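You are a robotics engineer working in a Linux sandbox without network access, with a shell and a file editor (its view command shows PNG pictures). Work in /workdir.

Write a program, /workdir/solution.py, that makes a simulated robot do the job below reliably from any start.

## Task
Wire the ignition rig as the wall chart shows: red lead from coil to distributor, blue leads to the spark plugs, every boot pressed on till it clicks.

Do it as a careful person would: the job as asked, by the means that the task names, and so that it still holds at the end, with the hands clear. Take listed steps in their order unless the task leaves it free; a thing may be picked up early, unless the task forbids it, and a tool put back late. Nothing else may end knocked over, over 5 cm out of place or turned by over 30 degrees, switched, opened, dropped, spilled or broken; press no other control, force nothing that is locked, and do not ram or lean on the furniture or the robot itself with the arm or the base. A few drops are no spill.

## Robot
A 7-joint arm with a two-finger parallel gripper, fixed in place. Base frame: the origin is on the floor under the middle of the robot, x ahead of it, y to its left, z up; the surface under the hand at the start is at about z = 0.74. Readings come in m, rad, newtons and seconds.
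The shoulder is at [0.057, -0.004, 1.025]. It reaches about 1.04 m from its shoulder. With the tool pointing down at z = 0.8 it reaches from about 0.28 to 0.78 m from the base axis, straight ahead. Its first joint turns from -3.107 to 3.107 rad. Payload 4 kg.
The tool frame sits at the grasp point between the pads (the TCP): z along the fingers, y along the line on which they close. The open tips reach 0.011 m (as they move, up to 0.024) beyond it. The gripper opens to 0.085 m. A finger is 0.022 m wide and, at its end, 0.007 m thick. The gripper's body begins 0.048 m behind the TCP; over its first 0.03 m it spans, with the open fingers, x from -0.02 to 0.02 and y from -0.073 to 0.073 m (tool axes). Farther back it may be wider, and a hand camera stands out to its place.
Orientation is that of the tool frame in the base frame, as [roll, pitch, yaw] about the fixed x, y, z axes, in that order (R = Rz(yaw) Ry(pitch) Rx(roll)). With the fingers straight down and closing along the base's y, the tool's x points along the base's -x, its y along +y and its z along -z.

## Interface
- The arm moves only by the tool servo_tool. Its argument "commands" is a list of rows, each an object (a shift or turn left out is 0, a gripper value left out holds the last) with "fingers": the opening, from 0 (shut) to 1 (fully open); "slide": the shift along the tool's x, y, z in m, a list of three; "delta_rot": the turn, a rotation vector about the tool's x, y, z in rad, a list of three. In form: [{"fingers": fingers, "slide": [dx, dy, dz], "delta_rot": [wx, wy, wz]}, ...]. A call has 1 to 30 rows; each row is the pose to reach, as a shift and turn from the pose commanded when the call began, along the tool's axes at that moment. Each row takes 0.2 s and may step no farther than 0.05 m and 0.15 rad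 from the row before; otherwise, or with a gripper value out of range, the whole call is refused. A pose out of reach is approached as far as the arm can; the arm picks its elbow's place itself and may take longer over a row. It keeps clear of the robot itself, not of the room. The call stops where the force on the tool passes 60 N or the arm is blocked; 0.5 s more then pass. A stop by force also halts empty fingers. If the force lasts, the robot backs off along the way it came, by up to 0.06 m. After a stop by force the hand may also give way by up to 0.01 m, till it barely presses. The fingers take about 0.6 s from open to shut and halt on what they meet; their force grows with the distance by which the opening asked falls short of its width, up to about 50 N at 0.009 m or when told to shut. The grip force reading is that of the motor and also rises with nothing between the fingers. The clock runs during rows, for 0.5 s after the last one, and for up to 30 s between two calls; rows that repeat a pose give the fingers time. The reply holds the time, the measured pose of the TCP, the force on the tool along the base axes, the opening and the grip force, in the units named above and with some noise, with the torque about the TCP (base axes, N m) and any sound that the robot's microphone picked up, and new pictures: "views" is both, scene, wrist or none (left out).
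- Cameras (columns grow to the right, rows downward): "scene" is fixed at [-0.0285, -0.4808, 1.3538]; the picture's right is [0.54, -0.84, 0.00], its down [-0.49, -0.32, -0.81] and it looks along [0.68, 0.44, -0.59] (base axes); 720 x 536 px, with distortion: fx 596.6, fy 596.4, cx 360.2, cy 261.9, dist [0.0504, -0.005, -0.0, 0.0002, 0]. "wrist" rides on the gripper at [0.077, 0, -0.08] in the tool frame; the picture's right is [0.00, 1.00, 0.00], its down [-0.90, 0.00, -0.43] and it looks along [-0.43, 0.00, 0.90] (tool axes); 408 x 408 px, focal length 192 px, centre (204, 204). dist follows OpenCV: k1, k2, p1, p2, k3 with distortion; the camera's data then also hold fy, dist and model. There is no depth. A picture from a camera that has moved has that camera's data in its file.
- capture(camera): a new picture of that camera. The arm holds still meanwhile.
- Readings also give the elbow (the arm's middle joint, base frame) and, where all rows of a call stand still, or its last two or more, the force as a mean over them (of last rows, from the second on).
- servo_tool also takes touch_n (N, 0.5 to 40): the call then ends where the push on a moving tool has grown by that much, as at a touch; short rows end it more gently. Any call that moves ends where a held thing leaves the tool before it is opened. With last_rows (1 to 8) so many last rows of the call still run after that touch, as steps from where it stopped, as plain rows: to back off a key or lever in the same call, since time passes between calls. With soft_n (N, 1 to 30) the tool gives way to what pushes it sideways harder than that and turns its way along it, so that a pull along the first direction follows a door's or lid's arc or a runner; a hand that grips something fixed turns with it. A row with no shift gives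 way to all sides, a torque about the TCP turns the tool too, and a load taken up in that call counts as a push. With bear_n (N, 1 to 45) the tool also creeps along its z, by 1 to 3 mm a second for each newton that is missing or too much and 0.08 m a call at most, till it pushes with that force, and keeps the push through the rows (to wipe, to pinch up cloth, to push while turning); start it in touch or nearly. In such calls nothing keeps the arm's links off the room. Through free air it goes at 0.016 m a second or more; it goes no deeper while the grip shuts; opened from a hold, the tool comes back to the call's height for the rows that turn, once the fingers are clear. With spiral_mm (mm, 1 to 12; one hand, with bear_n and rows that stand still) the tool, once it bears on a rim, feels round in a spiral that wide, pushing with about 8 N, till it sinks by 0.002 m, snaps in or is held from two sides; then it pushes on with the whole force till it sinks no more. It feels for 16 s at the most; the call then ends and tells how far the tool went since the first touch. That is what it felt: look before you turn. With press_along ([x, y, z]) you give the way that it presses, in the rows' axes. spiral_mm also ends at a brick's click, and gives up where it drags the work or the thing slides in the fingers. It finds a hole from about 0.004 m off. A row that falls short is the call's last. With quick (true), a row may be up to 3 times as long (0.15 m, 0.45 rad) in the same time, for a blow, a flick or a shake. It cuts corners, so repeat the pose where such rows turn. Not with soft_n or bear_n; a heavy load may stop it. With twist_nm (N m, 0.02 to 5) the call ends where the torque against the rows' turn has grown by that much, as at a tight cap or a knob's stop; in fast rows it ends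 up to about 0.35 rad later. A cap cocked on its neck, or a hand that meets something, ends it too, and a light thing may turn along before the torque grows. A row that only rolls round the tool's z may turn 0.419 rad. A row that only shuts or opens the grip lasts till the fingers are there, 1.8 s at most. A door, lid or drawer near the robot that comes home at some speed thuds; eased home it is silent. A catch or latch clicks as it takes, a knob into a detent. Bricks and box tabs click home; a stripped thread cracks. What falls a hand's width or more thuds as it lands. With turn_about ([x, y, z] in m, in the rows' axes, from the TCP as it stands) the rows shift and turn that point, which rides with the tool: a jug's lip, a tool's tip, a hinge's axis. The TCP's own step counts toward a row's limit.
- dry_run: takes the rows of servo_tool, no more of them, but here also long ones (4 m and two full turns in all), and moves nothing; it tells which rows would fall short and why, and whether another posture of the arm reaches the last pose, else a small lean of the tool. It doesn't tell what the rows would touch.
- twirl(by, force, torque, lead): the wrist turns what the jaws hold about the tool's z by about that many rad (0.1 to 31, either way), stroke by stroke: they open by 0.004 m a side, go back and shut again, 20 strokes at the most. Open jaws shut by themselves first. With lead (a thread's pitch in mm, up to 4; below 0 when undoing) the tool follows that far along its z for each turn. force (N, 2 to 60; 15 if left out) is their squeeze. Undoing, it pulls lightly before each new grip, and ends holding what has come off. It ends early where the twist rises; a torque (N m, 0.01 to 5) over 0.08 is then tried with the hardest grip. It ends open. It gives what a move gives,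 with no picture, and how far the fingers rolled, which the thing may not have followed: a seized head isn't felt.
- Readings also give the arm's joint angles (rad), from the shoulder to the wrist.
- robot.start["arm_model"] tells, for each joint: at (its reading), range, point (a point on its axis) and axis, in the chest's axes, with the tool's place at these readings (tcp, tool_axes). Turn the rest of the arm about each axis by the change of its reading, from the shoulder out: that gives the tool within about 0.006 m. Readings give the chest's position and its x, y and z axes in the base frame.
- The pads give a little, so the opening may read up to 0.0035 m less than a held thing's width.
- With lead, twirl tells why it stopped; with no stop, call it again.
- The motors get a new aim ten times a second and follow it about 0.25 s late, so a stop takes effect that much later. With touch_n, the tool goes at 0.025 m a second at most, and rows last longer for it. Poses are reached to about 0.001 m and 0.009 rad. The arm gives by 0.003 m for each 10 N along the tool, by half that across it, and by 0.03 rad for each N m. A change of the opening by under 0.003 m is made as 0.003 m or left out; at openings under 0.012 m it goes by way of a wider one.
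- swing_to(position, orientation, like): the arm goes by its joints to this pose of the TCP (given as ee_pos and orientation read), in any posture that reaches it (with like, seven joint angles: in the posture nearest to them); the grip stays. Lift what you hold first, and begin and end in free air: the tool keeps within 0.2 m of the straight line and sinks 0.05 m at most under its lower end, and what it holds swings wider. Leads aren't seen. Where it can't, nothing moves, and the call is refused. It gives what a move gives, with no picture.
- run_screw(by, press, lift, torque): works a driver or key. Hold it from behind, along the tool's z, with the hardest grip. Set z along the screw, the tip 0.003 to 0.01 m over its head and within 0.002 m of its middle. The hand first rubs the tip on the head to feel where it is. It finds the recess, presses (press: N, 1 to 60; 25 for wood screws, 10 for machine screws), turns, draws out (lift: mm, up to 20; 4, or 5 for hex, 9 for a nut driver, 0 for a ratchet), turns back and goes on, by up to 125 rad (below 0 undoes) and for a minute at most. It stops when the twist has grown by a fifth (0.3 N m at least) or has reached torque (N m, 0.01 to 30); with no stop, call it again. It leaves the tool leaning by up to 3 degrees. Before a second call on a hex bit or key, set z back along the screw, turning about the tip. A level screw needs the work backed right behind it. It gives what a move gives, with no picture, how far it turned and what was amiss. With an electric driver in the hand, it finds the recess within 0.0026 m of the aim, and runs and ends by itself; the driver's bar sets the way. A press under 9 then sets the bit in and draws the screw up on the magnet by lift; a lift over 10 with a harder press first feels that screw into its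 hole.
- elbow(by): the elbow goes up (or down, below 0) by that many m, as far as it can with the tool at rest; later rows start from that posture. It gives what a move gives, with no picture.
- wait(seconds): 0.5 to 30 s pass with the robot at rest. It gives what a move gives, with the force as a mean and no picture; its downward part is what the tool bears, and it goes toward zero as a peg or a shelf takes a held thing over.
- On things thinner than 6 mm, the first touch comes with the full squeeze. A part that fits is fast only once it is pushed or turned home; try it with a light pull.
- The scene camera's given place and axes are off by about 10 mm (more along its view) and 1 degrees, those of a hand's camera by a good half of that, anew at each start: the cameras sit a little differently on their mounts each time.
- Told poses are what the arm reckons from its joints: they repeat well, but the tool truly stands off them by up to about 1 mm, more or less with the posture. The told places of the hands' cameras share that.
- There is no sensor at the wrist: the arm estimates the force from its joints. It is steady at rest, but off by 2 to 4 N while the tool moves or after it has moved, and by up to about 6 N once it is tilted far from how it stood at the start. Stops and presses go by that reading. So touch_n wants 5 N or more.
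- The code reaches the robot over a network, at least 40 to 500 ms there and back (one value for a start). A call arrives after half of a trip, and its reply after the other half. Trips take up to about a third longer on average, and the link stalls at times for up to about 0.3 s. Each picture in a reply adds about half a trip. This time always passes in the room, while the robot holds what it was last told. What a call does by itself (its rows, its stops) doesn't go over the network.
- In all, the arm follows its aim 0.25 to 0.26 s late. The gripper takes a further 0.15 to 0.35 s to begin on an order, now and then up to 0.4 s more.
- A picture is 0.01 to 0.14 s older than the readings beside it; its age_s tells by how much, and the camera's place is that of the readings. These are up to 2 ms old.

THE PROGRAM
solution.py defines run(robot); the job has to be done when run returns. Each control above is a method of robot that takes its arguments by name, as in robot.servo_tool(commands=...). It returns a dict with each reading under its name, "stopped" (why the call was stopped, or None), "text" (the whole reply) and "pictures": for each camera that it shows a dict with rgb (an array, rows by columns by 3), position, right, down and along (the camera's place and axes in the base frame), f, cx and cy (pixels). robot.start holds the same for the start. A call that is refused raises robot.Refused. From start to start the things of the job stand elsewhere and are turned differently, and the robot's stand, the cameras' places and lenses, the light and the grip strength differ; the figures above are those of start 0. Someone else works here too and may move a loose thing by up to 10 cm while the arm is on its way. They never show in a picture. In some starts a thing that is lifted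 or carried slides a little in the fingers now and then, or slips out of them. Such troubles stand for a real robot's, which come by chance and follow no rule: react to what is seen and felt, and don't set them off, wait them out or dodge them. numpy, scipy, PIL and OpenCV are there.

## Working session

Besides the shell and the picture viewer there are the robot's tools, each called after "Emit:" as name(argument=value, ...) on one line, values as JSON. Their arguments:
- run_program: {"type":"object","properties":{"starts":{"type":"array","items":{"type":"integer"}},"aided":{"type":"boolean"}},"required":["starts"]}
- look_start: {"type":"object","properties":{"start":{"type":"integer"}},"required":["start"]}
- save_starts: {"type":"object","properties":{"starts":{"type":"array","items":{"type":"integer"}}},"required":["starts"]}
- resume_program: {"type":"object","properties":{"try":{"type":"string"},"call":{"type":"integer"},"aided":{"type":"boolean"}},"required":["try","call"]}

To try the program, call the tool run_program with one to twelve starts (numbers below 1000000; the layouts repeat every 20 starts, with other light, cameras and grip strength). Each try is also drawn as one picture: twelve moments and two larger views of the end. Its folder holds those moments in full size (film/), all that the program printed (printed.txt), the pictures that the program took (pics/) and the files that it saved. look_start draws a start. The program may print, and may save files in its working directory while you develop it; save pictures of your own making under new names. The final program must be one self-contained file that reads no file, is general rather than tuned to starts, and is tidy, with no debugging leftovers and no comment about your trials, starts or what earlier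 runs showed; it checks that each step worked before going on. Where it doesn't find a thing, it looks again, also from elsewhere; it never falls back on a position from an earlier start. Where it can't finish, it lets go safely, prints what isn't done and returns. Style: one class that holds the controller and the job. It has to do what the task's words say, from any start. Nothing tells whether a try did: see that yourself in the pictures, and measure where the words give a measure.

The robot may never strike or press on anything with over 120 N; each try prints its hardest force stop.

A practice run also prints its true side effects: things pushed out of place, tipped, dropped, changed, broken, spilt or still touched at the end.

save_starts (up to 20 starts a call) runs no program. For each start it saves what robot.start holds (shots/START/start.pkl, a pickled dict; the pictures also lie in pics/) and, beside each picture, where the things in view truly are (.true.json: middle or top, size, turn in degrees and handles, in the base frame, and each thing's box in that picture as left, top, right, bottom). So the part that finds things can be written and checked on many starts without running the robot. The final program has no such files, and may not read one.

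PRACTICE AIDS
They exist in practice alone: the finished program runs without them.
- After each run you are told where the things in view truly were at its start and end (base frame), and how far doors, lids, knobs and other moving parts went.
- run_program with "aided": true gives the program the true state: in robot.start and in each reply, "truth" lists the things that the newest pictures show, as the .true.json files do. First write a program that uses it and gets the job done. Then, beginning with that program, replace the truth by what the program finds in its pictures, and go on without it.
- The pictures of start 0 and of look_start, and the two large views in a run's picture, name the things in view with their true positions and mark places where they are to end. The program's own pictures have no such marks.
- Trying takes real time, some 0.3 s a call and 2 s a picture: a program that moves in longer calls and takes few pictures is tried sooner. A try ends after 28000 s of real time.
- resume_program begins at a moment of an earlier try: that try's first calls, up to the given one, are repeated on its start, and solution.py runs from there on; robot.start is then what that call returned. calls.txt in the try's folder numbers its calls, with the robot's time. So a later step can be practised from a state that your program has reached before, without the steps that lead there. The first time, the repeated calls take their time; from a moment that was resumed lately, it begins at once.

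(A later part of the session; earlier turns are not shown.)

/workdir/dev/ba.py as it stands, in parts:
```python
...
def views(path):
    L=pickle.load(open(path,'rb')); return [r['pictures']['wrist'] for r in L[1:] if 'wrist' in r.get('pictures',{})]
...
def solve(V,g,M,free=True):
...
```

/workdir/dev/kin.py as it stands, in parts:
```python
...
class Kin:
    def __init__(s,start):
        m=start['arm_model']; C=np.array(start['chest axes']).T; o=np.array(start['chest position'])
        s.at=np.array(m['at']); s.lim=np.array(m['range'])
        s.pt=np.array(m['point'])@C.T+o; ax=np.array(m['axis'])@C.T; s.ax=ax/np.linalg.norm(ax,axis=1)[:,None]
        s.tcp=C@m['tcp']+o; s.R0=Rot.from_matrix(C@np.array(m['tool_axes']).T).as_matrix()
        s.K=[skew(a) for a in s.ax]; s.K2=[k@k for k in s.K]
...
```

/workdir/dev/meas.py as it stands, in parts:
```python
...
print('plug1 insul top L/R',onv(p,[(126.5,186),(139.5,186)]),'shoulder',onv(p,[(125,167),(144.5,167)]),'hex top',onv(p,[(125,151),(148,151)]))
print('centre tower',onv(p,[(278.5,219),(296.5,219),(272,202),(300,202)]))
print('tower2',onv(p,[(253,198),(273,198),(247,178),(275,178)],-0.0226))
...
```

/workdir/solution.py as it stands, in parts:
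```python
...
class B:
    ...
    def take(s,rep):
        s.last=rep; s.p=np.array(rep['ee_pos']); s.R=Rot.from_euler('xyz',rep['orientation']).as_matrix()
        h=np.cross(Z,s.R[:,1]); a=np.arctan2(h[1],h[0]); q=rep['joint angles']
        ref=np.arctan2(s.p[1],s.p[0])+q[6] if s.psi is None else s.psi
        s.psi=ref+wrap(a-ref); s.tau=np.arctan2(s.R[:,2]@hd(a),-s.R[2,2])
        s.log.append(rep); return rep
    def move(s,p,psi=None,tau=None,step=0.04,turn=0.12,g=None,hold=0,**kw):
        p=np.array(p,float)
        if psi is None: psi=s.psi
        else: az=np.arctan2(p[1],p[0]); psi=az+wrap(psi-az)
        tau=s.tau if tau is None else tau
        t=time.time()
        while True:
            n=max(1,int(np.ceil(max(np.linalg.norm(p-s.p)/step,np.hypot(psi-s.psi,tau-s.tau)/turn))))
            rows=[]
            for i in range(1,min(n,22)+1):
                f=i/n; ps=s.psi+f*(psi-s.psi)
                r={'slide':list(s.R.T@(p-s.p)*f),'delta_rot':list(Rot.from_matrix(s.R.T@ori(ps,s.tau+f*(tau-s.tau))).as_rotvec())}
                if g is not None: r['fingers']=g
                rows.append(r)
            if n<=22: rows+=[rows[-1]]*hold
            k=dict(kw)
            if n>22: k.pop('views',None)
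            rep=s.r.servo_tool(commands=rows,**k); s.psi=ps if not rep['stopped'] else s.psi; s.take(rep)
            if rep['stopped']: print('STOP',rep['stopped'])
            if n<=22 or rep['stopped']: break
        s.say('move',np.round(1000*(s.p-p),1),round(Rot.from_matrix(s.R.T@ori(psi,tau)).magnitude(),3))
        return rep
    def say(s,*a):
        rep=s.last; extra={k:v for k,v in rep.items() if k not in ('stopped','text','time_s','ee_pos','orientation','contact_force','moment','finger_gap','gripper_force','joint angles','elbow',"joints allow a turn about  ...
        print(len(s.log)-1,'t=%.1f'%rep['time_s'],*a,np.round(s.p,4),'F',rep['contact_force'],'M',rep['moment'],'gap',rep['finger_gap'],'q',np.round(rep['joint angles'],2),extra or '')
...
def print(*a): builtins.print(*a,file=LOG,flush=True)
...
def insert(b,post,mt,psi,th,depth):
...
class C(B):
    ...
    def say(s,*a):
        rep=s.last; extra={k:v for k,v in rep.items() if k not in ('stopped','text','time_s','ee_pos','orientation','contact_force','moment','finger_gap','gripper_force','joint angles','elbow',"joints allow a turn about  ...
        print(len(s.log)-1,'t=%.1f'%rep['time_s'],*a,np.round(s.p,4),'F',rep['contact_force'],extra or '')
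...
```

View /tmp/a.png

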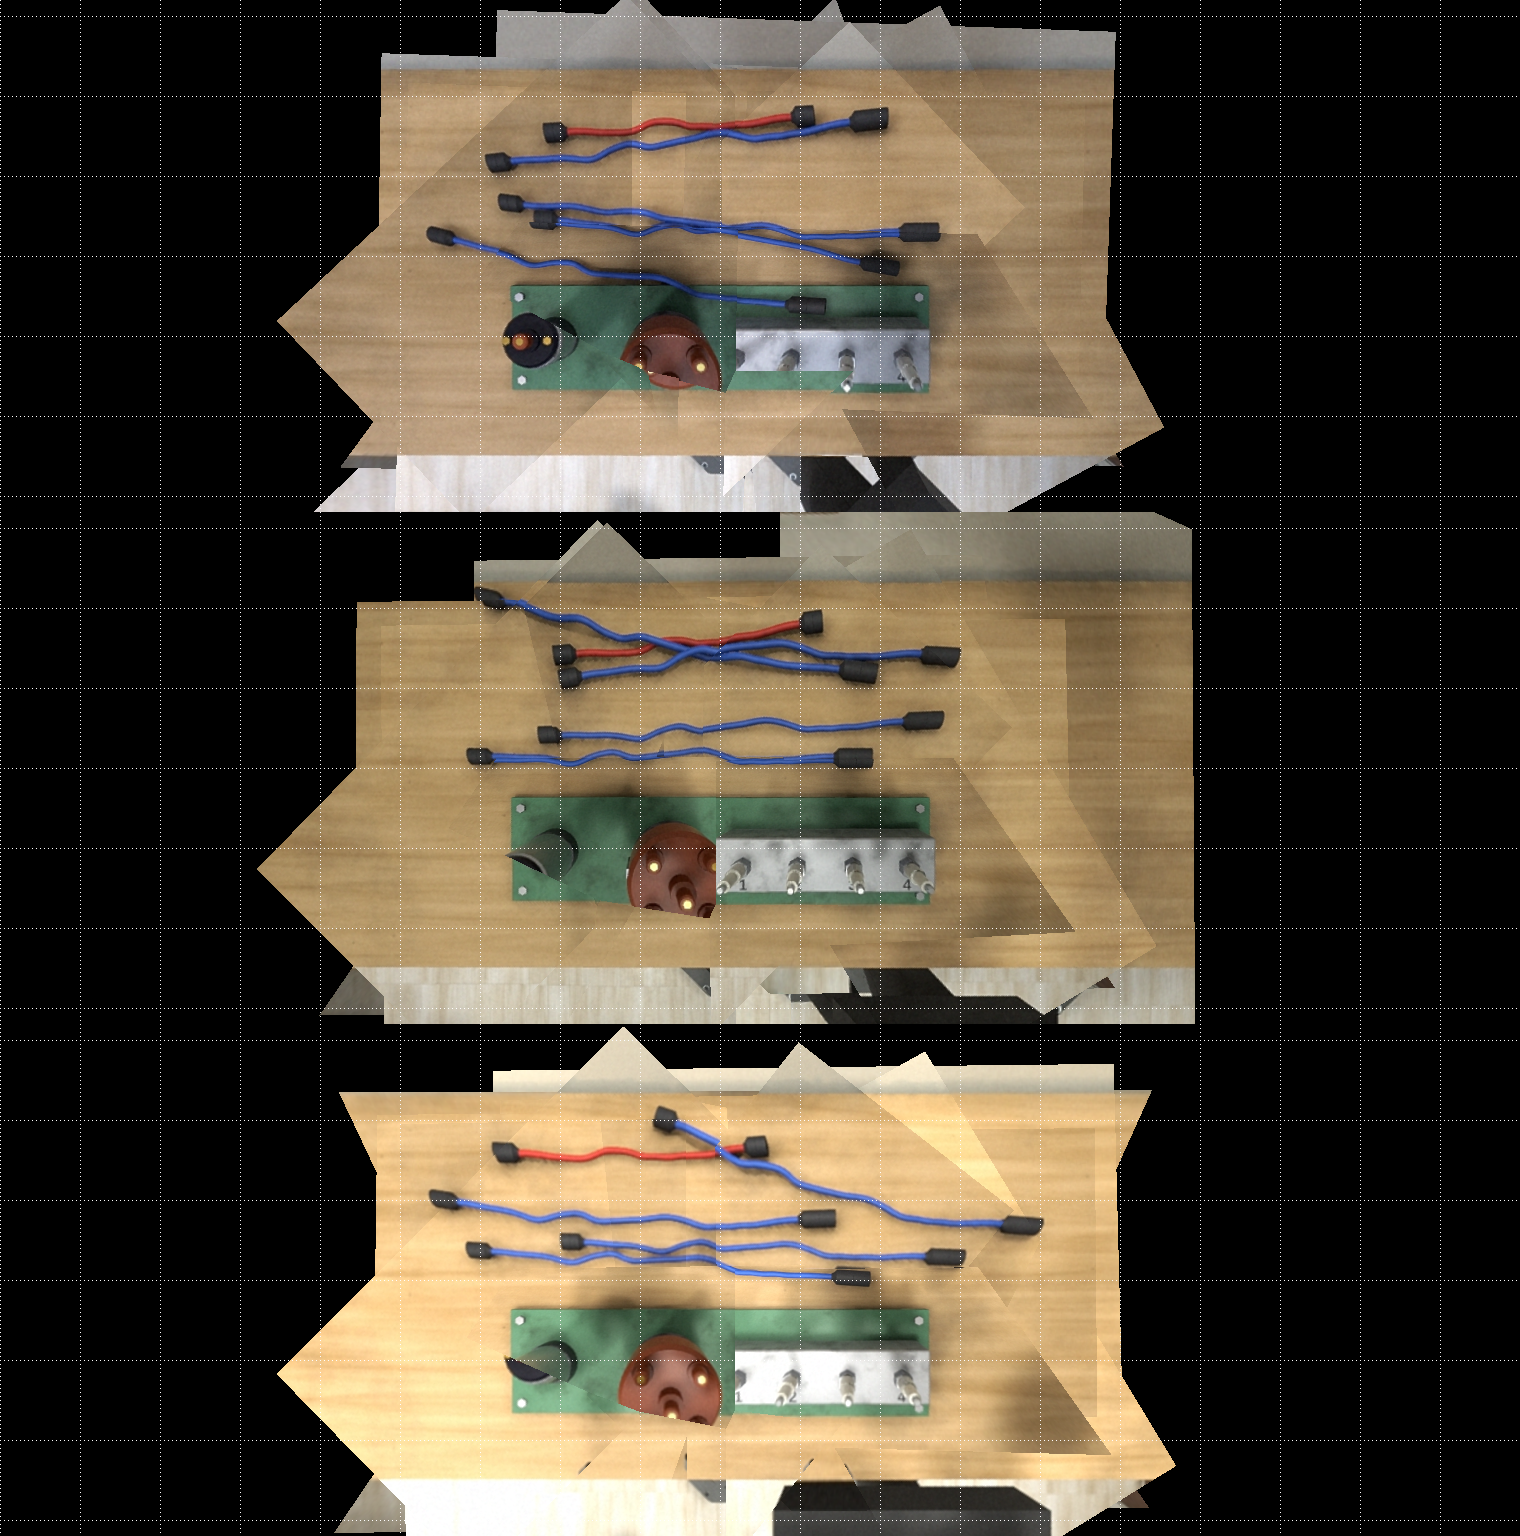

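```bash
mkdir -p /workdir/src; cd /workdir/src; cat > a_head.py <<'EOF'
"""Wire the ignition rig as the wall chart shows.

Work is done in the rig's frame: x runs along the board from the coil to plug 4, y points to the wall,
z is the height over the floor. A boot is given by its mouth and by its axis, which points out of the mouth.
"""
from types import SimpleNamespace as Record

import cv2
import numpy as np
from scipy.optimize import least_squares, linear_sum_assignment
from scipy.spatial import cKDTree
from scipy.spatial.transform import Rotation

UP = np.array([0.0, 0.0, 1.0])

# The bench and the rig that is bolted to it.
BENCH_TOP = 0.74
CAP_X, COIL_X, TOWER = -0.067, -0.202, 0.0226
POSTS = {                                                   # the tops of the posts, numbered as on the chart
    "coil": (COIL_X, 0.0, 0.8495), "centre tower": (CAP_X, 0.0, 0.8495),
    "tower 1": (CAP_X - TOWER, -TOWER, 0.8413), "tower 2": (CAP_X + TOWER, -TOWER, 0.8413),
    "tower 3": (CAP_X - TOWER, TOWER, 0.8413), "tower 4": (CAP_X + TOWER, TOWER, 0.8413),
    "plug 1": (0.048, 0.0, 0.8225), "plug 2": (0.103, 0.0, 0.8225),
    "plug 3": (0.158, 0.0, 0.8225), "plug 4": (0.213, 0.0, 0.8225),
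}
POSTS = {name: np.array(top) for name, top in POSTS.items()}
BOLTS = np.array([(x, y, 0.7515) for x in (-0.243, 0.243) for y in (-0.052, 0.052)])
MARKS = np.vstack([BOLTS, [top for name, top in POSTS.items() if "plug" not in name]])
BOXES = [(-0.257, 0.257, 0.065, 0.748), (0.019, 0.242, 0.027, 0.782)]        # from x, to x, half depth, top
DRUMS = ([(CAP_X, 0.0, 0.043, 0.823), (COIL_X, 0.0, 0.026, 0.836)]           # x, y, radius, top
         + [(x, y, 0.006, z) for x, y, z in POSTS.values()]
         + [(x, y, 0.0105, z - (0.033 if "plug" in name else 0.014)) for name, (x, y, z) in POSTS.items()])

# The leads, in the order of work. Each goes on the first post named, then on the second.
WIRING = [("red", "coil", "centre tower"), ("blue", "tower 2", "plug 2"), ("blue", "tower 1", "plug 1"),
          ("blue", "tower 3", "plug 3"), ("blue", "tower 4", "plug 4")]
CORD_LENGTH = {"red": 0.287, "blue": 0.431}
CORD_RADIUS, BOOT_RADIUS = 0.0035, 0.0095
SHORT, LONG = 0.028, 0.046

# The hand.
FULL_GAP = 0.085
CAMERA = np.array([0.077, 0.0, -0.08])
CAMERA_AXES = np.array([[0.0, 1.0, 0.0], [-0.9027, 0.0, -0.4303], [-0.4303, 0.0, 0.9027]])
CLEAR_ROWS = 232                                            # picture rows that the fingers leave free


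class Trouble(Exception):
    """A step that did not work out."""


def unit(v):
    v = np.asarray(v, float)
    return v / np.maximum(np.linalg.norm(v, axis=-1, keepdims=True), 1e-12)


def dot(a, b):
    return (a * b).sum(-1)


def wrap(angle):
    return (angle + np.pi) % (2 * np.pi) - np.pi


def heading(angle):
    return np.stack([np.cos(angle), np.sin(angle), np.zeros_like(angle)], -1)


def turn(vector):
    """Rotation matrices of rotation vectors."""
    vector = np.asarray(vector, float)
    return Rotation.from_rotvec(vector.reshape(-1, 3)).as_matrix().reshape(vector.shape + (3,))


def turn_vector(matrix):
    return Rotation.from_matrix(matrix.reshape(-1, 3, 3)).as_rotvec().reshape(matrix.shape[:-1])


def transposed(matrix):
    return np.swapaxes(matrix, -1, -2)


def apply(matrix, vector):
    return (matrix @ np.asarray(vector)[..., None])[..., 0]


def frame(z, x):
    """Axes with this z, and with their x as near to the given one as can be."""
    z, x = np.broadcast_arrays(unit(z), x)
    x = unit(x - z * dot(x, z)[..., None])
    return np.stack([x, np.cross(z, x), z], -1)


def shortest_turn(a, b):
    """The rotation vector that takes direction a to direction b."""
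    axis = np.cross(a, b)
    return unit(axis) * np.arctan2(np.linalg.norm(axis, axis=-1), dot(a, b))[..., None]


def to_state(position, axes):
    """A tool pose as six numbers that interpolate well: place, lean from straight down, twist."""
    lean = shortest_turn(-UP, axes[..., 2])
    side = apply(turn(-lean), axes[..., 0])
    return np.concatenate([position, lean[..., :2], np.arctan2(side[..., 1:2], side[..., :1])], -1)


def from_state(state):
    lean = np.concatenate([state[..., 3:5], np.zeros_like(state[..., :1])], -1)
    return state[..., :3], turn(lean) @ frame(-UP, heading(state[..., 5]))


def grid(*axes):
    return np.stack(np.meshgrid(*axes, indexing="ij"), -1).reshape(-1, len(axes))


def resample(points, spacing):
    run = np.r_[0, np.cumsum(np.linalg.norm(np.diff(points, axis=0), axis=1))]
    at = np.linspace(0, run[-1], max(2, int(round(run[-1] / spacing)) + 1))
    return np.stack([np.interp(at, run, column) for column in points.T], -1)


def sample(image, pixels):
    """Values of an image at pixel positions of any shape."""
    flat = np.asarray(pixels, np.float32).reshape(-1, 2)
    count = len(flat)
    flat = np.concatenate([flat, np.zeros((1024 - count % 1024, 2), np.float32)]).reshape(-1, 1024, 2)
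    values = cv2.remap(image, flat, None, cv2.INTER_LINEAR, borderMode=cv2.BORDER_CONSTANT)
    return values.reshape(-1, *image.shape[2:])[:count].reshape(pixels.shape[:-1] + image.shape[2:])


def project(view, points):
    """Pixels and depths of points in a view."""
    local = (points - view.position) @ view.axes.T
    depth = local[..., 2]
    pixels = local[..., :2] / np.maximum(depth, 1e-3)[..., None] * view.f + view.centre
    return np.where(depth[..., None] > 0.01, np.clip(pixels, -999, 9999), -999), depth


def hand_spheres(gap):
    """The hand as spheres in the tool's frame: x, y, z, radius. The pads come first."""
    tip, inner = finger_reach(gap), gap / 2
    finger = [(x, inner + 0.0035, tip - back, 0.0035) for x in (-0.008, 0.0, 0.008) for back in (0.003, 0.011, 0.02)]
    finger += [(x, inner + 0.0065, tip - 0.032, 0.0065) for x in (-0.006, 0.006)]
    finger += [(x, inner + 0.012, tip - 0.049, 0.011) for x in (-0.008, 0.008)]
    finger += [(0.0, 0.6 * inner + 0.028, -0.048, 0.016), (0.0, 0.3 * inner + 0.044, -0.072, 0.016)]
    both = [(x, side * y, z, radius) for x, y, z, radius in finger for side in (-1, 1)]
    body = [(0, 0, -0.068, 0.024), (0, -0.025, -0.088, 0.028), (0, 0.025, -0.088, 0.028), (0, 0, -0.118, 0.042),
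            (-0.045, 0, -0.118, 0.025), (0.083, 0, -0.093, 0.024), (0.055, 0, -0.11, 0.014),
            (0.055, -0.025, -0.158, 0.026), (0.055, 0.025, -0.158, 0.026)]
    return np.array(both + body + [(0, 0, -back, 0.048) for back in (0.16, 0.21, 0.26, 0.31)])


def finger_reach(gap):
    """How far the fingertips stand beyond the tool's centre point."""
    return np.interp(gap, (0.0, 0.02, 0.04, 0.06, 0.085), (0.0243, 0.0236, 0.0216, 0.018, 0.011))


class IgnitionWirer:
    def __init__(self, robot):
        self.robot = robot
        self.random = np.random.default_rng(0)
        self.mount = np.zeros(6)                            # the hand camera's shift and turn on its mount
        self.front, self.wall = -0.12, 0.30                 # cautious limits until the bench has been measured
        self.views = []
        self.cords, self.boots = [], []
        self.seated = {}                                    # post name -> boot length
        self.reply = robot.start
        self.gap = self.reply["finger_gap"]
        self.set_frame(np.zeros(4))

EOF
cat > b_motion.py <<'EOF'
    # ------------------------------------------------------------------ the arm

    def set_frame(self, place):
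        """Work from now on in the frame of a rig at this x, y, height offset and yaw."""
        self.place = np.array(place, float)
        self.origin, self.rig_axes = self.place[:3], turn(self.place[3] * UP)
        start, model = self.robot.start, self.robot.start["arm_model"]
        chest = np.array(start["chest axes"]) @ self.rig_axes
        offset = (start["chest position"] - self.origin) @ self.rig_axes
        self.joint_zero, self.joint_range = np.array(model["at"]), np.array(model["range"])
        self.joint_points = np.array(model["point"]) @ chest + offset
        self.joint_axes = unit(np.array(model["axis"]) @ chest)
        tool_axes = np.array(model["tool_axes"]) @ chest
        self.tool_zero = (np.array(model["tcp"]) @ chest + offset, frame(tool_axes[2], tool_axes[0]))
        self.shoulder = self.joint_points[1]
        self.read(self.reply)
        self.aim = (self.position, self.axes)

    def read(self, reply):
        self.reply = reply
        self.position = (np.array(reply["ee_pos"]) - self.origin) @ self.rig_axes
        self.axes = self.rig_axes.T @ Rotation.from_euler("xyz", reply["orientation"]).as_matrix()
        self.force = np.array(reply.get("mean force", reply["contact_force"])) @ self.rig_axes
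        self.joints = np.array(reply["joint angles"])

    def forward(self, joints):
        """The tool's poses, the joints' points and the joints' axes for many sets of joint angles."""
        axes, shift = np.eye(3)[None], np.zeros((len(joints), 3))
        points, directions = [], []
        for point, axis, angle in zip(self.joint_points, self.joint_axes, (joints - self.joint_zero).T):
            points.append(axes @ point + shift)
            axes = axes @ turn(angle[:, None] * axis)
            directions.append(axes @ axis)
            shift = points[-1] - axes @ point
        return axes @ self.tool_zero[0] + shift, axes @ self.tool_zero[1], np.stack(points, 1), np.stack(directions, 1)

    def track(self, joints, position, axes, rounds=3):
        """Step the joints to the poses by the least motion, as the arm does. Gives joints, miss and elbow."""
        low, high = self.joint_range[:, 0] + 0.04, self.joint_range[:, 1] - 0.04
        low[3] = max(low[3], 0.25)
        for _ in range(rounds):
            at, turned, points, directions = self.forward(joints)
            miss = np.c_[position - at, 0.3 * turn_vector(axes @ transposed(turned))]
            jacobian = transposed(np.concatenate([np.cross(directions, at[:, None] - points), 0.3 * directions], -1))
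            for _ in range(2):
                gram = jacobian @ transposed(jacobian) + 2e-4 * np.eye(6)
                step = (transposed(jacobian) @ np.linalg.solve(gram, miss[..., None]))[..., 0]
                jacobian = jacobian * ~(((joints + step < low) & (step < 0)) | ((joints + step > high) & (step > 0)))[:, None]
            step *= np.minimum(1, 0.35 / np.maximum(abs(step).max(1, keepdims=True), 1e-9))
            joints = np.clip(joints + step, low, high)
        return joints, np.linalg.norm(miss, axis=1), points[:, 3]

    def posture(self, position, axes):
        """With the elbow up: how far past comfort these poses stretch or fold the arm, and the wrist's roll."""
        upper = np.linalg.norm(self.joint_points[3] - self.shoulder)
        fore = np.linalg.norm(self.joint_points[5] - self.joint_points[3])
        along = axes[..., 2]
        wrist = position - np.linalg.norm(self.tool_zero[0] - self.joint_points[5]) * along
        span = np.linalg.norm(wrist - self.shoulder, axis=-1)
        line = frame(wrist - self.shoulder, UP)
        out = np.clip((span ** 2 + upper ** 2 - fore ** 2) / (2 * span), -upper, upper)
        elbow = self.shoulder + out[..., None] * line[..., 2] + np.sqrt(upper ** 2 - out ** 2)[..., None] * line[..., 0]
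        forearm = unit(wrist - elbow)
        bend = shortest_turn(forearm, along)
        top = apply(turn(bend), np.cross(line[..., 1], forearm))
        roll = np.arctan2(dot(axes[..., 1], top), dot(axes[..., 0], top))
        flat = np.linalg.norm((position - self.shoulder)[..., :2], axis=-1)
        strain = np.max([(span - (upper + fore - 0.025)) * 10, (0.29 - span) * 10, (0.24 - flat) * 10,
                         np.linalg.norm(bend, axis=-1) - 1.88, abs(roll) - 2.75], axis=0)
        return strain, roll

    def servo(self, rows, **options):
        try:
            self.read(self.robot.servo_tool(commands=rows, **options))
        except self.robot.Refused as refusal:
            raise Trouble(f"a move was refused: {refusal}")
        return self.reply

    def follow(self, states, speed=0.04, gap=None, rest=0, **options):
        """Take the tool through these states, easing in and out. Tells whether it got to the last."""
        way = np.vstack([to_state(*self.aim), np.reshape(states, (-1, 6))])
        if len(way) == 2:
            way[0, 5] = way[1, 5] + wrap(way[0, 5] - way[1, 5])
        else:
            way[0, 5] += 2 * np.pi * np.round((way[1, 5] - way[0, 5]) / (2 * np.pi))
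        steps = np.diff(way, axis=0)
        rows_needed = np.maximum(np.linalg.norm(steps[:, :3], axis=1) / speed,
                                 (np.linalg.norm(steps[:, 3:5], axis=1) + abs(steps[:, 5])) / min(0.135, 4.5 * speed))
        run = np.r_[0, np.cumsum(rows_needed + 1e-9)]
        weights = np.ones(int(np.ceil(run[-1])) + (run[-1] > 1.5))
        weights[[0, -1]] = 0.5 if len(weights) > 2 else 1.0
        at = np.r_[np.cumsum(weights) / weights.sum() * run[-1], [run[-1]] * rest]
        positions, axes = from_state(np.stack([np.interp(at, run, column) for column in way.T], -1))
        if gap is not None:
            self.gap = gap
        for chunk in np.array_split(np.arange(len(at)), (len(at) + 21) // 22):
            rows = [{"slide": ((positions[i] - self.aim[0]) @ self.aim[1]).tolist(),
                     "delta_rot": turn_vector(self.aim[1].T @ axes[i]).tolist()} for i in chunk]
            if gap is not None:
                rows[0]["fingers"] = gap / FULL_GAP
            self.servo(rows, **options)
            self.aim = (positions[chunk[-1]], axes[chunk[-1]])
            if self.reply["stopped"] or "out of reach" in self.reply["text"]:
                self.aim = (self.position, self.axes)
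                return False
        return True

    def shift(self, offset, **options):
        return self.follow(to_state(self.aim[0] + offset, self.aim[1]), **options)

    def set_gap(self, gap):
        self.gap = gap
        return self.servo([{"fingers": gap / FULL_GAP}])["finger_gap"]

    # ------------------------------------------------------------------ keeping clear

    def furniture_distance(self, points):
        x, y, z = points[..., 0], points[..., 1], points[..., 2]
        distance = np.minimum(z - BENCH_TOP, self.wall - y - 0.015 * np.clip((z - 0.78) / 0.03, 0, 1))
        near = (z < 0.93) & (abs(y) < 0.15) & (abs(x) < 0.34)
        x, y, z = x[near], y[near], z[near]
        outside = [(np.maximum(np.maximum(left - x, x - right), abs(y) - half), top) for left, right, half, top in BOXES]
        outside += [(np.hypot(x - cx, y - cy) - radius, top) for cx, cy, radius, top in DRUMS]
        gaps = [np.where((side > 0) & (z > top), np.hypot(side, z - top), np.maximum(side, z - top))
                for side, top in outside]
        distance[near] = np.minimum(distance[near], np.min(gaps, axis=0))
        return distance

    @staticmethod
    def cloud(parts):
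        """A function that gives the distance of points from the nearest of these lines of points."""
        tree = cKDTree(np.vstack([np.full((1, 3), 9.0)] + list(parts)))
        return lambda points: np.minimum(tree.query(points, distance_upper_bound=0.12)[0], 0.12)

    @staticmethod
    def boot_core(boot):
        return boot.mouth - np.linspace(0.005, boot.length - 0.009, 5)[:, None] * boot.axis

    def obstacles(self, without=None):
        """Distance functions for the seated boots, the loose boots and the cords, but for one lead."""
        own = [] if without is None else without.boots
        boots = [boot for boot in self.boots if not any(boot is other for other in own)]
        return (self.cloud(self.boot_core(self.seated_boot(post)) for post in self.seated),
                self.cloud(self.boot_core(boot) for boot in boots if boot.post is None),
                self.cloud(resample(cord.points, 0.005) for cord in self.cords if cord is not without))

    def clearances(self, position, axes, spheres, obstacles):
        """For each pose and sphere: the gap to what is fixed, and the gap to what gives way."""
        centres = position[..., None, :] + spheres[:, :3] @ transposed(axes)
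        seated, loose, cords = obstacles
        hard = np.minimum(self.furniture_distance(centres), seated(centres) - BOOT_RADIUS)
        soft = np.minimum(loose(centres) - BOOT_RADIUS, cords(centres) - CORD_RADIUS)
        return hard - spheres[:, 3], soft - spheres[:, 3]

    def plan_route(self, goal, spheres, obstacles, lift_cost=1.0):
        """The best of many ways from the present pose to the goal over two points. None if there is none."""
        start = to_state(*self.aim)
        count = 90
        ways = start + np.linspace(0, 1, 4)[:, None] * 0 + np.zeros((count, 4, 6))
        ways[:, 3] = goal
        ways[:, 3, 5] = start[5] + wrap(goal[5] - start[5])
        ways[1::3, 3, 5] -= 2 * np.pi * np.sign(ways[0, 3, 5] - start[5])
        boldness = np.repeat(np.linspace(0, 1, count // 3), 3)[:, None]
        shares = np.sort(self.random.uniform(-0.3, 1.3, (count, 2, 1)), axis=1).clip(0, 1)
        ways[:, 1:3] = start + shares * (ways[:, 3:] - start)
        ways[:, 1:3, 2] += boldness * self.random.uniform(0.0, 0.3, (count, 1))
        ways[:, 1:3, :2] += boldness[..., None] * self.random.normal(0, 0.06, (count, 2, 2))
        outward = unit((ways[:, 1:3, :3] - self.shoulder) * [1, 1, 0])
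        ways[:, 1:3, 3:5] += (boldness * self.random.uniform(-0.2, 0.7, (count, 2)))[..., None] * outward[..., 1::-1] * [1, -1]

        legs = np.diff(ways, axis=1)
        lengths = np.linalg.norm(legs[..., :3], axis=-1) + 0.2 * np.linalg.norm(legs[..., 3:], axis=-1) + 1e-6
        run = np.c_[np.zeros(count), np.cumsum(lengths, axis=1)]
        steps = np.linspace(0, 1, int(np.clip(np.median(run[:, -1]) / 0.022, 12, 60)))
        states = np.array([[np.interp(steps * r[-1], r, column) for column in way.T] for r, way in zip(run, ways)])
        position, axes = from_state(transposed(states))

        hard, soft = self.clearances(position, axes, spheres, obstacles)
        allowed = np.minimum(np.minimum(hard[:, :1], hard[:, -1:]) - 0.002, 0.006)
        blocked = (hard < allowed).any((1, 2))
        stride = run[:, -1] / len(steps)
        cost = run[:, -1] + lift_cost * (ways[..., 2].max(1) - max(start[2], goal[2]))
        cost += stride * (300 * np.clip(0.03 - hard.min(-1), 0, None) + 400 * np.clip(0.02 - soft.min(-1), 0, None)).sum(1)
        joints = np.tile(self.joints, (count, 1))
        for step in range(1, len(steps)):
            joints, miss, elbow = self.track(joints, position[:, step], axes[:, step])
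            forearm = (elbow + position[:, step] - 0.31 * axes[:, step, :, 2]) / 2
            blocked |= (miss > 0.012) | (np.minimum(self.furniture_distance(elbow), self.furniture_distance(forearm)) < 0.08)
        blocked |= self.track(joints, position[:, -1], axes[:, -1])[1] > 0.002
        cost += 1.5 * np.clip(abs(joints[:, [4, 6]]) - [1.8, 2.6], 0, None).sum(1)
        return None if blocked.all() else ways[np.where(blocked, np.inf, cost).argmin()]

    def raise_elbow(self):
        if abs(self.joints[2]) > 0.7:
            try:
                self.read(self.robot.elbow(by=0.3))
            except self.robot.Refused:
                pass

    def travel(self, position, axes, gap=None, rest=0):
        """Take the empty hand to this pose."""
        goal = to_state(position, axes)
        spheres = hand_spheres(self.gap if gap is None else gap)
        for attempt in range(3):
            way = self.plan_route(goal, spheres, self.obstacles())
            if way is not None and self.follow(way, speed=0.048, gap=gap, rest=rest):
                return
            if attempt == 0:
                self.raise_elbow()
        raise Trouble("no way to a pose")

EOF
cat > c_calib.py <<'EOF'
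    # ------------------------------------------------------------------ finding the rig

    def make_view(self, picture):
        """A picture with its camera's pose in the working frame, the mount's error taken out."""
        told = frame(picture["along"], np.array(picture["right"])).T
        position = picture["position"] + self.mount[:3] @ told
        return Record(picture=picture, position=(position - self.origin) @ self.rig_axes,
                      axes=turn(self.mount[3:]).T @ told @ self.rig_axes,
                      f=picture["f"], centre=np.array([picture["cx"], picture["cy"]]))

    def take_view(self):
        self.views.append(self.make_view(self.robot.capture(camera="wrist")["pictures"]["wrist"]))

    @staticmethod
    def spot_rig(pictures):
        """The rough place of the green board with its red cap in the base frame, and how well it matches."""
        cell = 0.005
        xs = ys = np.arange(-1.0, 1.0, cell)
        maps = np.zeros((2, len(xs) * len(ys)), np.float32)
        for picture in pictures:
            red, green, blue = cv2.split(cv2.GaussianBlur(picture["rgb"].astype(np.float32), (0, 0), 0.7) + 3)
            masks = ((green > 1.17 * red) & (green > 1.08 * blue) & (green > 25),
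                     (red > 1.65 * green) & (red > 1.8 * blue) & (red > 40))
            camera = np.array([picture["right"], picture["down"], picture["along"]])
            for found, mask, height in zip(maps, masks, (BOXES[0][3], DRUMS[0][3])):
                local = (grid(xs, ys, [height]) - picture["position"]) @ camera.T
                flat = local[:, :2] / np.maximum(local[:, 2:], 0.05)
                flat *= 1 + picture.get("dist", [0])[0] * dot(flat, flat)[:, None].clip(0, 1)
                pixels = (flat * picture["f"] + [picture["cx"], picture["cy"]]).clip(-99, 9999)
                np.maximum(found, sample(mask.astype(np.float32), pixels) * (local[:, 2] > 0.05), out=found)
        board, cap = maps.reshape(2, len(xs), len(ys))
        offsets = grid(*[np.arange(-62, 63) * cell] * 2).reshape(125, 125, 2)
        best = (-np.inf, None)
        for yaw in np.radians(np.arange(0, 360, 3)):
            x, y = np.moveaxis(offsets @ turn(yaw * UP)[:2, :2], -1, 0)
            plate = 2.0 * ((abs(x) < 0.257) & (abs(y) < 0.065)) - ((abs(x) < 0.29) & (abs(y) < 0.1))
            match = cv2.filter2D(board, -1, plate) + cv2.filter2D(cap, -1, 2.0 * (np.hypot(x - CAP_X, y) < 0.043))
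            i, j = np.unravel_index(match.argmax(), match.shape)
            if match[i, j] > best[0]:
                best = (match[i, j], np.array([xs[i], ys[j], 0.0, yaw]))
        return best[1], best[0] * cell ** 2 / (0.514 * 0.13)

    @staticmethod
    def find_mark(view, point, is_bolt, gate):
        """The pixel of a bolt's head or a post's brass tip near this point, or None."""
        cell = 0.0005
        half = int((gate + 0.008) / cell)
        steps = np.arange(-half, half + 1) * cell
        patch = sample(view.picture["rgb"], project(view, grid(steps, steps, [0]) + point)[0])
        red, green, blue = patch.reshape(len(steps), len(steps), 3).transpose(2, 0, 1).astype(np.float32) + 5
        image = ((red + blue) / 2 - green) / (red + green + blue) if is_bolt else np.log(green)
        inner, outer = (0.0052, 0.008) if is_bolt else (0.003, 0.0052)
        rim = int(outer / cell)
        radius = np.hypot(*np.meshgrid(*[np.arange(-rim, rim + 1) * cell] * 2))
        disc = np.clip((inner - radius) / 0.0015 + 0.5, 0, 1).astype(np.float32)
        match = cv2.matchTemplate(image, disc, cv2.TM_CCOEFF_NORMED, mask=(radius <= outer).astype(np.float32))
        match = np.nan_to_num(match, nan=0, posinf=0, neginf=0)
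        i, j = np.unravel_index(match.argmax(), match.shape)
        if match[i, j] < 0.75 or min(i, j) == 0 or max(i, j) == len(match) - 1:
            return None
        fine = [(c - a) / (2 * (2 * b - a - c) + 1e-9) for a, b, c in (match[i - 1:i + 2, j], match[i, j - 1:j + 2])]
        return project(view, point + np.array([i + fine[0] + rim - half, j + fine[1] + rim - half, 0]) * cell)[0]

    def fit_rig(self):
        """Fit the rig's place and the camera's mount to the bolts and brass tips. Tells whether they fit."""
        pictures = [view.picture for view in self.views]

        def adopt(values):
            self.mount, self.origin, self.rig_axes = values[:6], values[6:9], turn(values[9] * UP)
            self.views = [self.make_view(picture) for picture in pictures]

        def errors(values):
            adopt(values)
            misses = [project(self.views[k], MARKS[i])[0] - pixel for k, i, pixel in seen]
            return np.r_[np.ravel(misses), values[:3] * 30, values[3:6] * 15, values[8] * 60]

        values, misses, seen = np.r_[self.mount, self.place], np.zeros(0), []
        for gate in (0.016, 0.012, 0.008, 0.005, 0.003):
            adopt(values)
            seen = []
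            for k, view in enumerate(self.views):
                for i, point in enumerate(MARKS):
                    column, row = project(view, point)[0]
                    if 8 < column < 400 and 8 < row < CLEAR_ROWS and unit(point - view.position)[2] < -0.68:
                        pixel = self.find_mark(view, point, i < len(BOLTS), gate)
                        if pixel is not None:
                            seen.append((k, i, pixel))
            fit = least_squares(errors, values, loss="cauchy", f_scale=max(0.4, 100 * gate), x_scale=0.01)
            values, misses = fit.x, np.linalg.norm(fit.fun[:2 * len(seen)].reshape(-1, 2), axis=1)
        adopt(values)
        self.set_frame(values[6:])
        good = [i for (_, i, _), miss in zip(seen, misses) if miss < 0.6]
        self.note("fit", len(good), len(seen), np.median(misses), values, np.bincount(good))
        return len(good) >= max(24, 0.7 * len(seen)) and len(set(good)) >= 8 and MARKS[good, 0].max() > 0.2

    def measure_bench(self):
        """Find the bench's front edge and the wall, where the wood ends."""
        ys = np.arange(-0.3, 0.5, 0.002)
        points = grid(np.arange(-0.4, 0.5, 0.01), ys, [BENCH_TOP])
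        warmth = np.full((len(self.views), len(points)), np.nan)
        for row, view in zip(warmth, self.views):
            pixels = project(view, points)[0]
            inside = (pixels > 1).all(1) & (pixels < [406, CLEAR_ROWS]).all(1)
            colour = sample(view.picture["rgb"], pixels[inside]) + 5.0
            row[inside] = np.log(colour[:, 1] / colour[:, 2])
        columns = warmth.reshape(-1, len(ys))
        drop = columns[:, :-4] - columns[:, 4:]
        known = np.isfinite(drop).sum(0) >= 15
        profile = np.zeros(drop.shape[1])
        profile[known] = np.nanmedian(drop[:, known], axis=0)
        profile, ys = np.convolve(profile, np.ones(3) / 3, "same"), ys[2:-2]
        if (profile * (ys > 0.2)).max() > 0.08:
            self.wall = ys[(profile * (ys > 0.2)).argmax()]
        if (profile * (ys < -0.08)).min() < -0.08:
            self.front = ys[(profile * (ys < -0.08)).argmin()]
        self.note("bench", self.front, self.wall, profile.min(), profile.max())

    def locate_rig(self):
        pictures = list(self.robot.start["pictures"].values())
        place, match = max((self.spot_rig([picture]) for picture in pictures[:1]), key=lambda found: found[1])
        self.set_frame(place)
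        self.raise_elbow()
        self.look(MARKS, 1, ranges=(0.33, 0.42), steep=True, roll=self.posture(self.position, self.axes)[1].clip(-2.2, 2.2))
        self.set_frame(self.spot_rig([view.picture for view in self.views])[0])
        self.views = [self.make_view(view.picture) for view in self.views]
        side = np.sign(self.posture(self.position, self.axes)[1])
        for roll in (1.3, 0.2, -0.9, -1.9):
            self.look(MARKS, 1, ranges=(0.2, 0.32), steep=True, roll=side * roll)
        self.fit_rig()

    # ------------------------------------------------------------------ choosing views

    def hidden_by_rig(self, eyes, points):
        """Whether the coil, the cap or the plug block stands between each eye and each point."""
        hidden = np.zeros((len(eyes), len(points)), bool)
        rays = eyes[:, None] - points
        for height in (0.77, 0.795, 0.82):
            share = (height - points[:, 2]) / np.maximum(rays[..., 2], 1e-3)
            x, y = np.moveaxis(points[:, :2] + share[..., None] * rays[..., :2], -1, 0)
            inside = (np.hypot(x - CAP_X, y) < 0.043) | (np.hypot(x - COIL_X, y) < 0.026)
            left, right, half, top = BOXES[1]
            hidden |= (share > 0) & (inside | ((height < top) & (left < x) & (x < right) & (abs(y) < half)))
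        return hidden

    def information(self, eyes, axes, points, steep):
        """What a picture from each camera pose tells of each point's place, as 3 x 3 matrices."""
        rays = points - eyes[:, None]
        local = rays @ transposed(axes)
        flat = local[..., :2] / np.maximum(local[..., 2:], 1e-3)
        seen = (local[..., 2] > 0.05) & (abs(flat[..., 0]) < 0.95) & (-0.95 < flat[..., 1]) & (flat[..., 1] < 0.1)
        seen &= ~self.hidden_by_rig(eyes, points)
        way = unit(rays)
        seen &= way[..., 2] < (-0.75 if steep else -0.3)
        return (np.eye(3) - way[..., None] * way[..., None, :]) * (seen / dot(rays, rays).clip(0.02))[..., None, None]

    def look(self, points, count, ranges, steep=False, roll=None, margin=0.03):
        """Take pictures of these points from the places that add most to the pictures at hand."""
        tries = 4000
        targets = points[self.random.integers(len(points), size=tries)]
        targets += self.random.uniform(0, 1, (tries, 1)) * (points.mean(0) - targets)
        sight = unit(self.random.normal(0, 0.3 if steep else 0.75, (tries, 3)) * [1, 1, 0] - UP)
        eyes = targets - sight * self.random.uniform(*ranges, (tries, 1))
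        along = unit(sight - self.random.uniform(0, 1.5, (tries, 1)) * UP + self.random.normal(0, 0.25, (tries, 3)))
        axes = frame(along, heading(self.random.uniform(-np.pi, np.pi, tries)))
        position = eyes - axes @ CAMERA
        strain, rolls = self.posture(position, axes)
        keep = (strain < -0.05) & (along[:, 2] < -0.45) & (abs(rolls) < 2.5)
        if roll is not None:
            keep &= abs(rolls - roll) < 0.35
        position, axes, eyes, rolls = position[keep], axes[keep], eyes[keep], rolls[keep]
        hard, soft = self.clearances(position, axes, hand_spheres(self.gap), self.obstacles())
        keep = np.flatnonzero((hard.min(1) > max(margin, 0.03)) & (soft.min(1) > margin))[:500]
        position, axes, eyes, rolls = position[keep], axes[keep], eyes[keep], rolls[keep]
        if not len(keep):
            raise Trouble("no place to look from")
        gains = self.information(eyes, CAMERA_AXES @ transposed(axes), points, steep)
        known = np.eye(3) * 0.03 / np.mean(ranges) ** 2 + np.zeros((len(points), 1, 1))
        for view in self.views:
            known = known + self.information(view.position[None], view.axes[None], points, steep)[0]
        stops = np.c_[position, 0.25 * axes[:, :, 2], 0.25 * rolls]
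        here = np.r_[self.position, 0.25 * self.axes[:, 2], 0.25 * self.posture(self.position, self.axes)[1]]
        chosen = []
        for _ in range(count):
            worth = np.log(np.linalg.det(known + gains)).mean(1) - np.log(np.linalg.det(known)).mean()
            detour = np.linalg.norm(stops[:, None] - np.vstack([here, stops[chosen]]), axis=-1).min(1)
            chosen.append(int((worth / (1 + 0.6 * detour)).argmax()))
            known = known + gains[chosen[-1]]
        while chosen:
            nearest = min(chosen, key=lambda i: np.linalg.norm(stops[i] - here))
            chosen.remove(nearest)
            try:
                self.travel(position[nearest], axes[nearest], rest=1)
            except Trouble:
                continue
            self.take_view()
            here = stops[nearest]

EOF
cat > z_survey.py <<'EOF'
    def note(self, *words):
        pass

    def work(self):
        self.locate_rig()
        points = grid(np.arange(-0.5, 0.46, 0.08), np.arange(0.05, 0.33, 0.085), [0.75])
        self.look(points, 6, ranges=(0.22, 0.38))
        self.fit_rig()
        self.measure_bench()


def run(robot):
    IgnitionWirer(robot).work()
EOF
cat > debug.py <<'EOF'


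# ---- development hooks ----
import pickle as _pk, time as _tm, traceback as _tb
np.set_printoptions(suppress=True, precision=4, linewidth=220)
_LOG = open('log.txt', 'w'); _SNAP = []; _PICS = []
def _note(self, *w): print('[%d t=%.0f cpu=%.0f]' % (self._n, self.reply['time_s'], _tm.process_time()), *w, file=_LOG, flush=True)
IgnitionWirer.note = _note; IgnitionWirer._n = 0
class _Spy:
    def __init__(s, r): s.r = r; s.start = r.start; s.Refused = r.Refused; s.w = None; s.calls = []
    def __getattr__(s, name):
        def f(**k):
            IgnitionWirer._n += 1
            rep = getattr(s.r, name)(**k)
            for c, p in rep.get('pictures', {}).items(): p['call'] = IgnitionWirer._n; _PICS.append((c, p))
            s.calls.append((name, {a: b for a, b in k.items() if a != 'commands'}, len(k.get('commands', [])), {a: b for a, b in rep.items() if a not in ('pictures', 'text')}))
            odd = {a: b for a, b in rep.items() if a == 'heard' or 'reach' in a or (a == 'stopped' and b)}
            if odd: s.w.note('   !', name, odd, rep.get('contact_force'))
            return rep
        return f
def _snap(self, tag):
    import copy
    _SNAP.append(dict(tag=tag, call=self._n, views=[v.picture.get('call', 0) for v in self.views], place=self.place.copy(), mount=self.mount.copy(), front=self.front, wall=self.wall,
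        seated=dict(self.seated), model=copy.deepcopy((self.cords, self.boots)), gap=self.gap, reply={a: b for a, b in self.reply.items() if a != 'pictures'}))
IgnitionWirer.snap = _snap
def run(robot):
    spy = _Spy(robot); w = spy.w = IgnitionWirer(spy)
    try: w.work()
    except Exception: w.note(_tb.format_exc()); print('CRASH')
    finally:
        w.snap('end')
        _pk.dump(dict(start=robot.start, snaps=_SNAP, pics=_PICS, calls=spy.calls), open('log.pkl', 'wb'))
EOF
cat a_head.py b_motion.py c_calib.py z_survey.py debug.py > ../solution.py
cat > ../dev/fake.py <<'EOF'
# kinematic stand-in robot for smoke tests (no physics, pictures repeated)
import sys,pickle,numpy as np,os
from scipy.spatial.transform import Rotation as Rot
sys.path.insert(0,'/workdir/dev'); from kin import Kin
class Fake:
    class Refused(Exception): pass
    def __init__(s,start):
        s.start=start; s.k=Kin(start); s.q=np.array(start['joint angles']); s.t=0; s.p,s.R=s.k.fk(s.q)[:2]; s.gap=0.085
    def rep(s,bad=False):
        p,R=s.k.fk(s.q)[:2]
        return {'stopped':None,'text':'out of reach' if bad else '','time_s':s.t,'ee_pos':list(p),'orientation':list(Rot.from_matrix(R).as_euler('xyz')),'contact_force':[0,0,0],'finger_gap':s.gap,'joint angles':list(s.q),'pictures':{}, **({'out of reach':1} if bad else {})}
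    def servo_tool(s,commands,**k):
        assert len(commands)<=30; p0,R0=s.p,s.R; bad=False
        for c in commands:
            p=p0+R0@c.get('slide',[0,0,0]); R=R0@Rot.from_rotvec(c.get('delta_rot',[0,0,0])).as_matrix()
            assert np.linalg.norm(p-s.p)<=0.05 and Rot.from_matrix(R.T@s.R).magnitude()<=0.15,(np.linalg.norm(p-s.p),Rot.from_matrix(R.T@s.R).magnitude())
            s.q,n=s.k.ik(p,R,s.q); s.p,s.R=p,R; s.t+=0.2; bad|=n>0.005
            if 'fingers' in c: s.gap=max(0.0176,c['fingers']*0.085)
        if bad: s.p,s.R=s.k.fk(s.q)[:2]
        s.t+=0.7; return s.rep(bad)
    def elbow(s,by):
        for _ in range(30): s.q[2]*=0.8; s.q,_=s.k.ik(s.p,s.R,s.q)
        return s.rep()
    def capture(s,camera): return {'pictures':{camera:dict(s.start['pictures'][camera])}}
EOF
cd /tmp; python3 -c "
import sys; sys.path[:0]=['/workdir','/workdir/dev']
import solution,fake,pickle,time
for s in (0,9,16):
    r=fake.Fake(pickle.load(open(f'/workdir/shots/{s}/start.pkl','rb'))); solution.run(r); print(r.t)
"; cat /tmp/log.txt
```

```text
31.499999999999936
33.49999999999994
40.50000000000003
[11 t=15 cpu=5] fit 40 40 0.06840045659772093 [-0.      0.0006 -0.0014  0.014  -0.0036 -0.0017  0.4838 -0.0845 -0.0004  3.937 ] [5 0 5 5 0 5 5 5 5 5]
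[23 t=31 cpu=7] fit 88 88 0.06853628182964759 [-0.      0.0006 -0.0014  0.014  -0.0036 -0.0017  0.4838 -0.0844 -0.0004  3.937 ] [11  0 11 11  0 11 11 11 11 11]
[23 t=31 cpu=7] bench -0.14999999999999986 0.2460000000000005 -0.239722326263336 0.3549753241961642
[34 t=15 cpu=10] fit 5 5 2.9467449604700323e-10 [ 0.     -0.     -0.      0.      0.      0.      0.5909 -0.0367  0.      3.9278] [0 0 5]
[46 t=33 cpu=12] fit 11 11 1.4194396119937925e-10 [ 0.     -0.     -0.      0.      0.      0.      0.5909 -0.0367  0.      3.9278] [ 0  0 11]
[46 t=33 cpu=12] bench -0.15599999999999986 0.3 -0.5254753807260988 0.5561174201358982
[58 t=21 cpu=15] fit 15 15 0.12775414596641765 [-0.     -0.001   0.0021 -0.0113  0.0022  0.001   0.5516 -0.0753  0.0006  3.9314] [0 0 5 5 0 0 0 5]
[69 t=41 cpu=17] fit 30 30 0.10067798661935629 [-0.     -0.0009  0.0019 -0.0277  0.0069  0.0031  0.5585 -0.0735  0.0005  3.9283] [ 0  0 10 10  0  0  0 10]
[69 t=41 cpu=17] bench -0.14999999999999986 0.3340000000000006 -0.2083631143125264 0.2265660126675404
```

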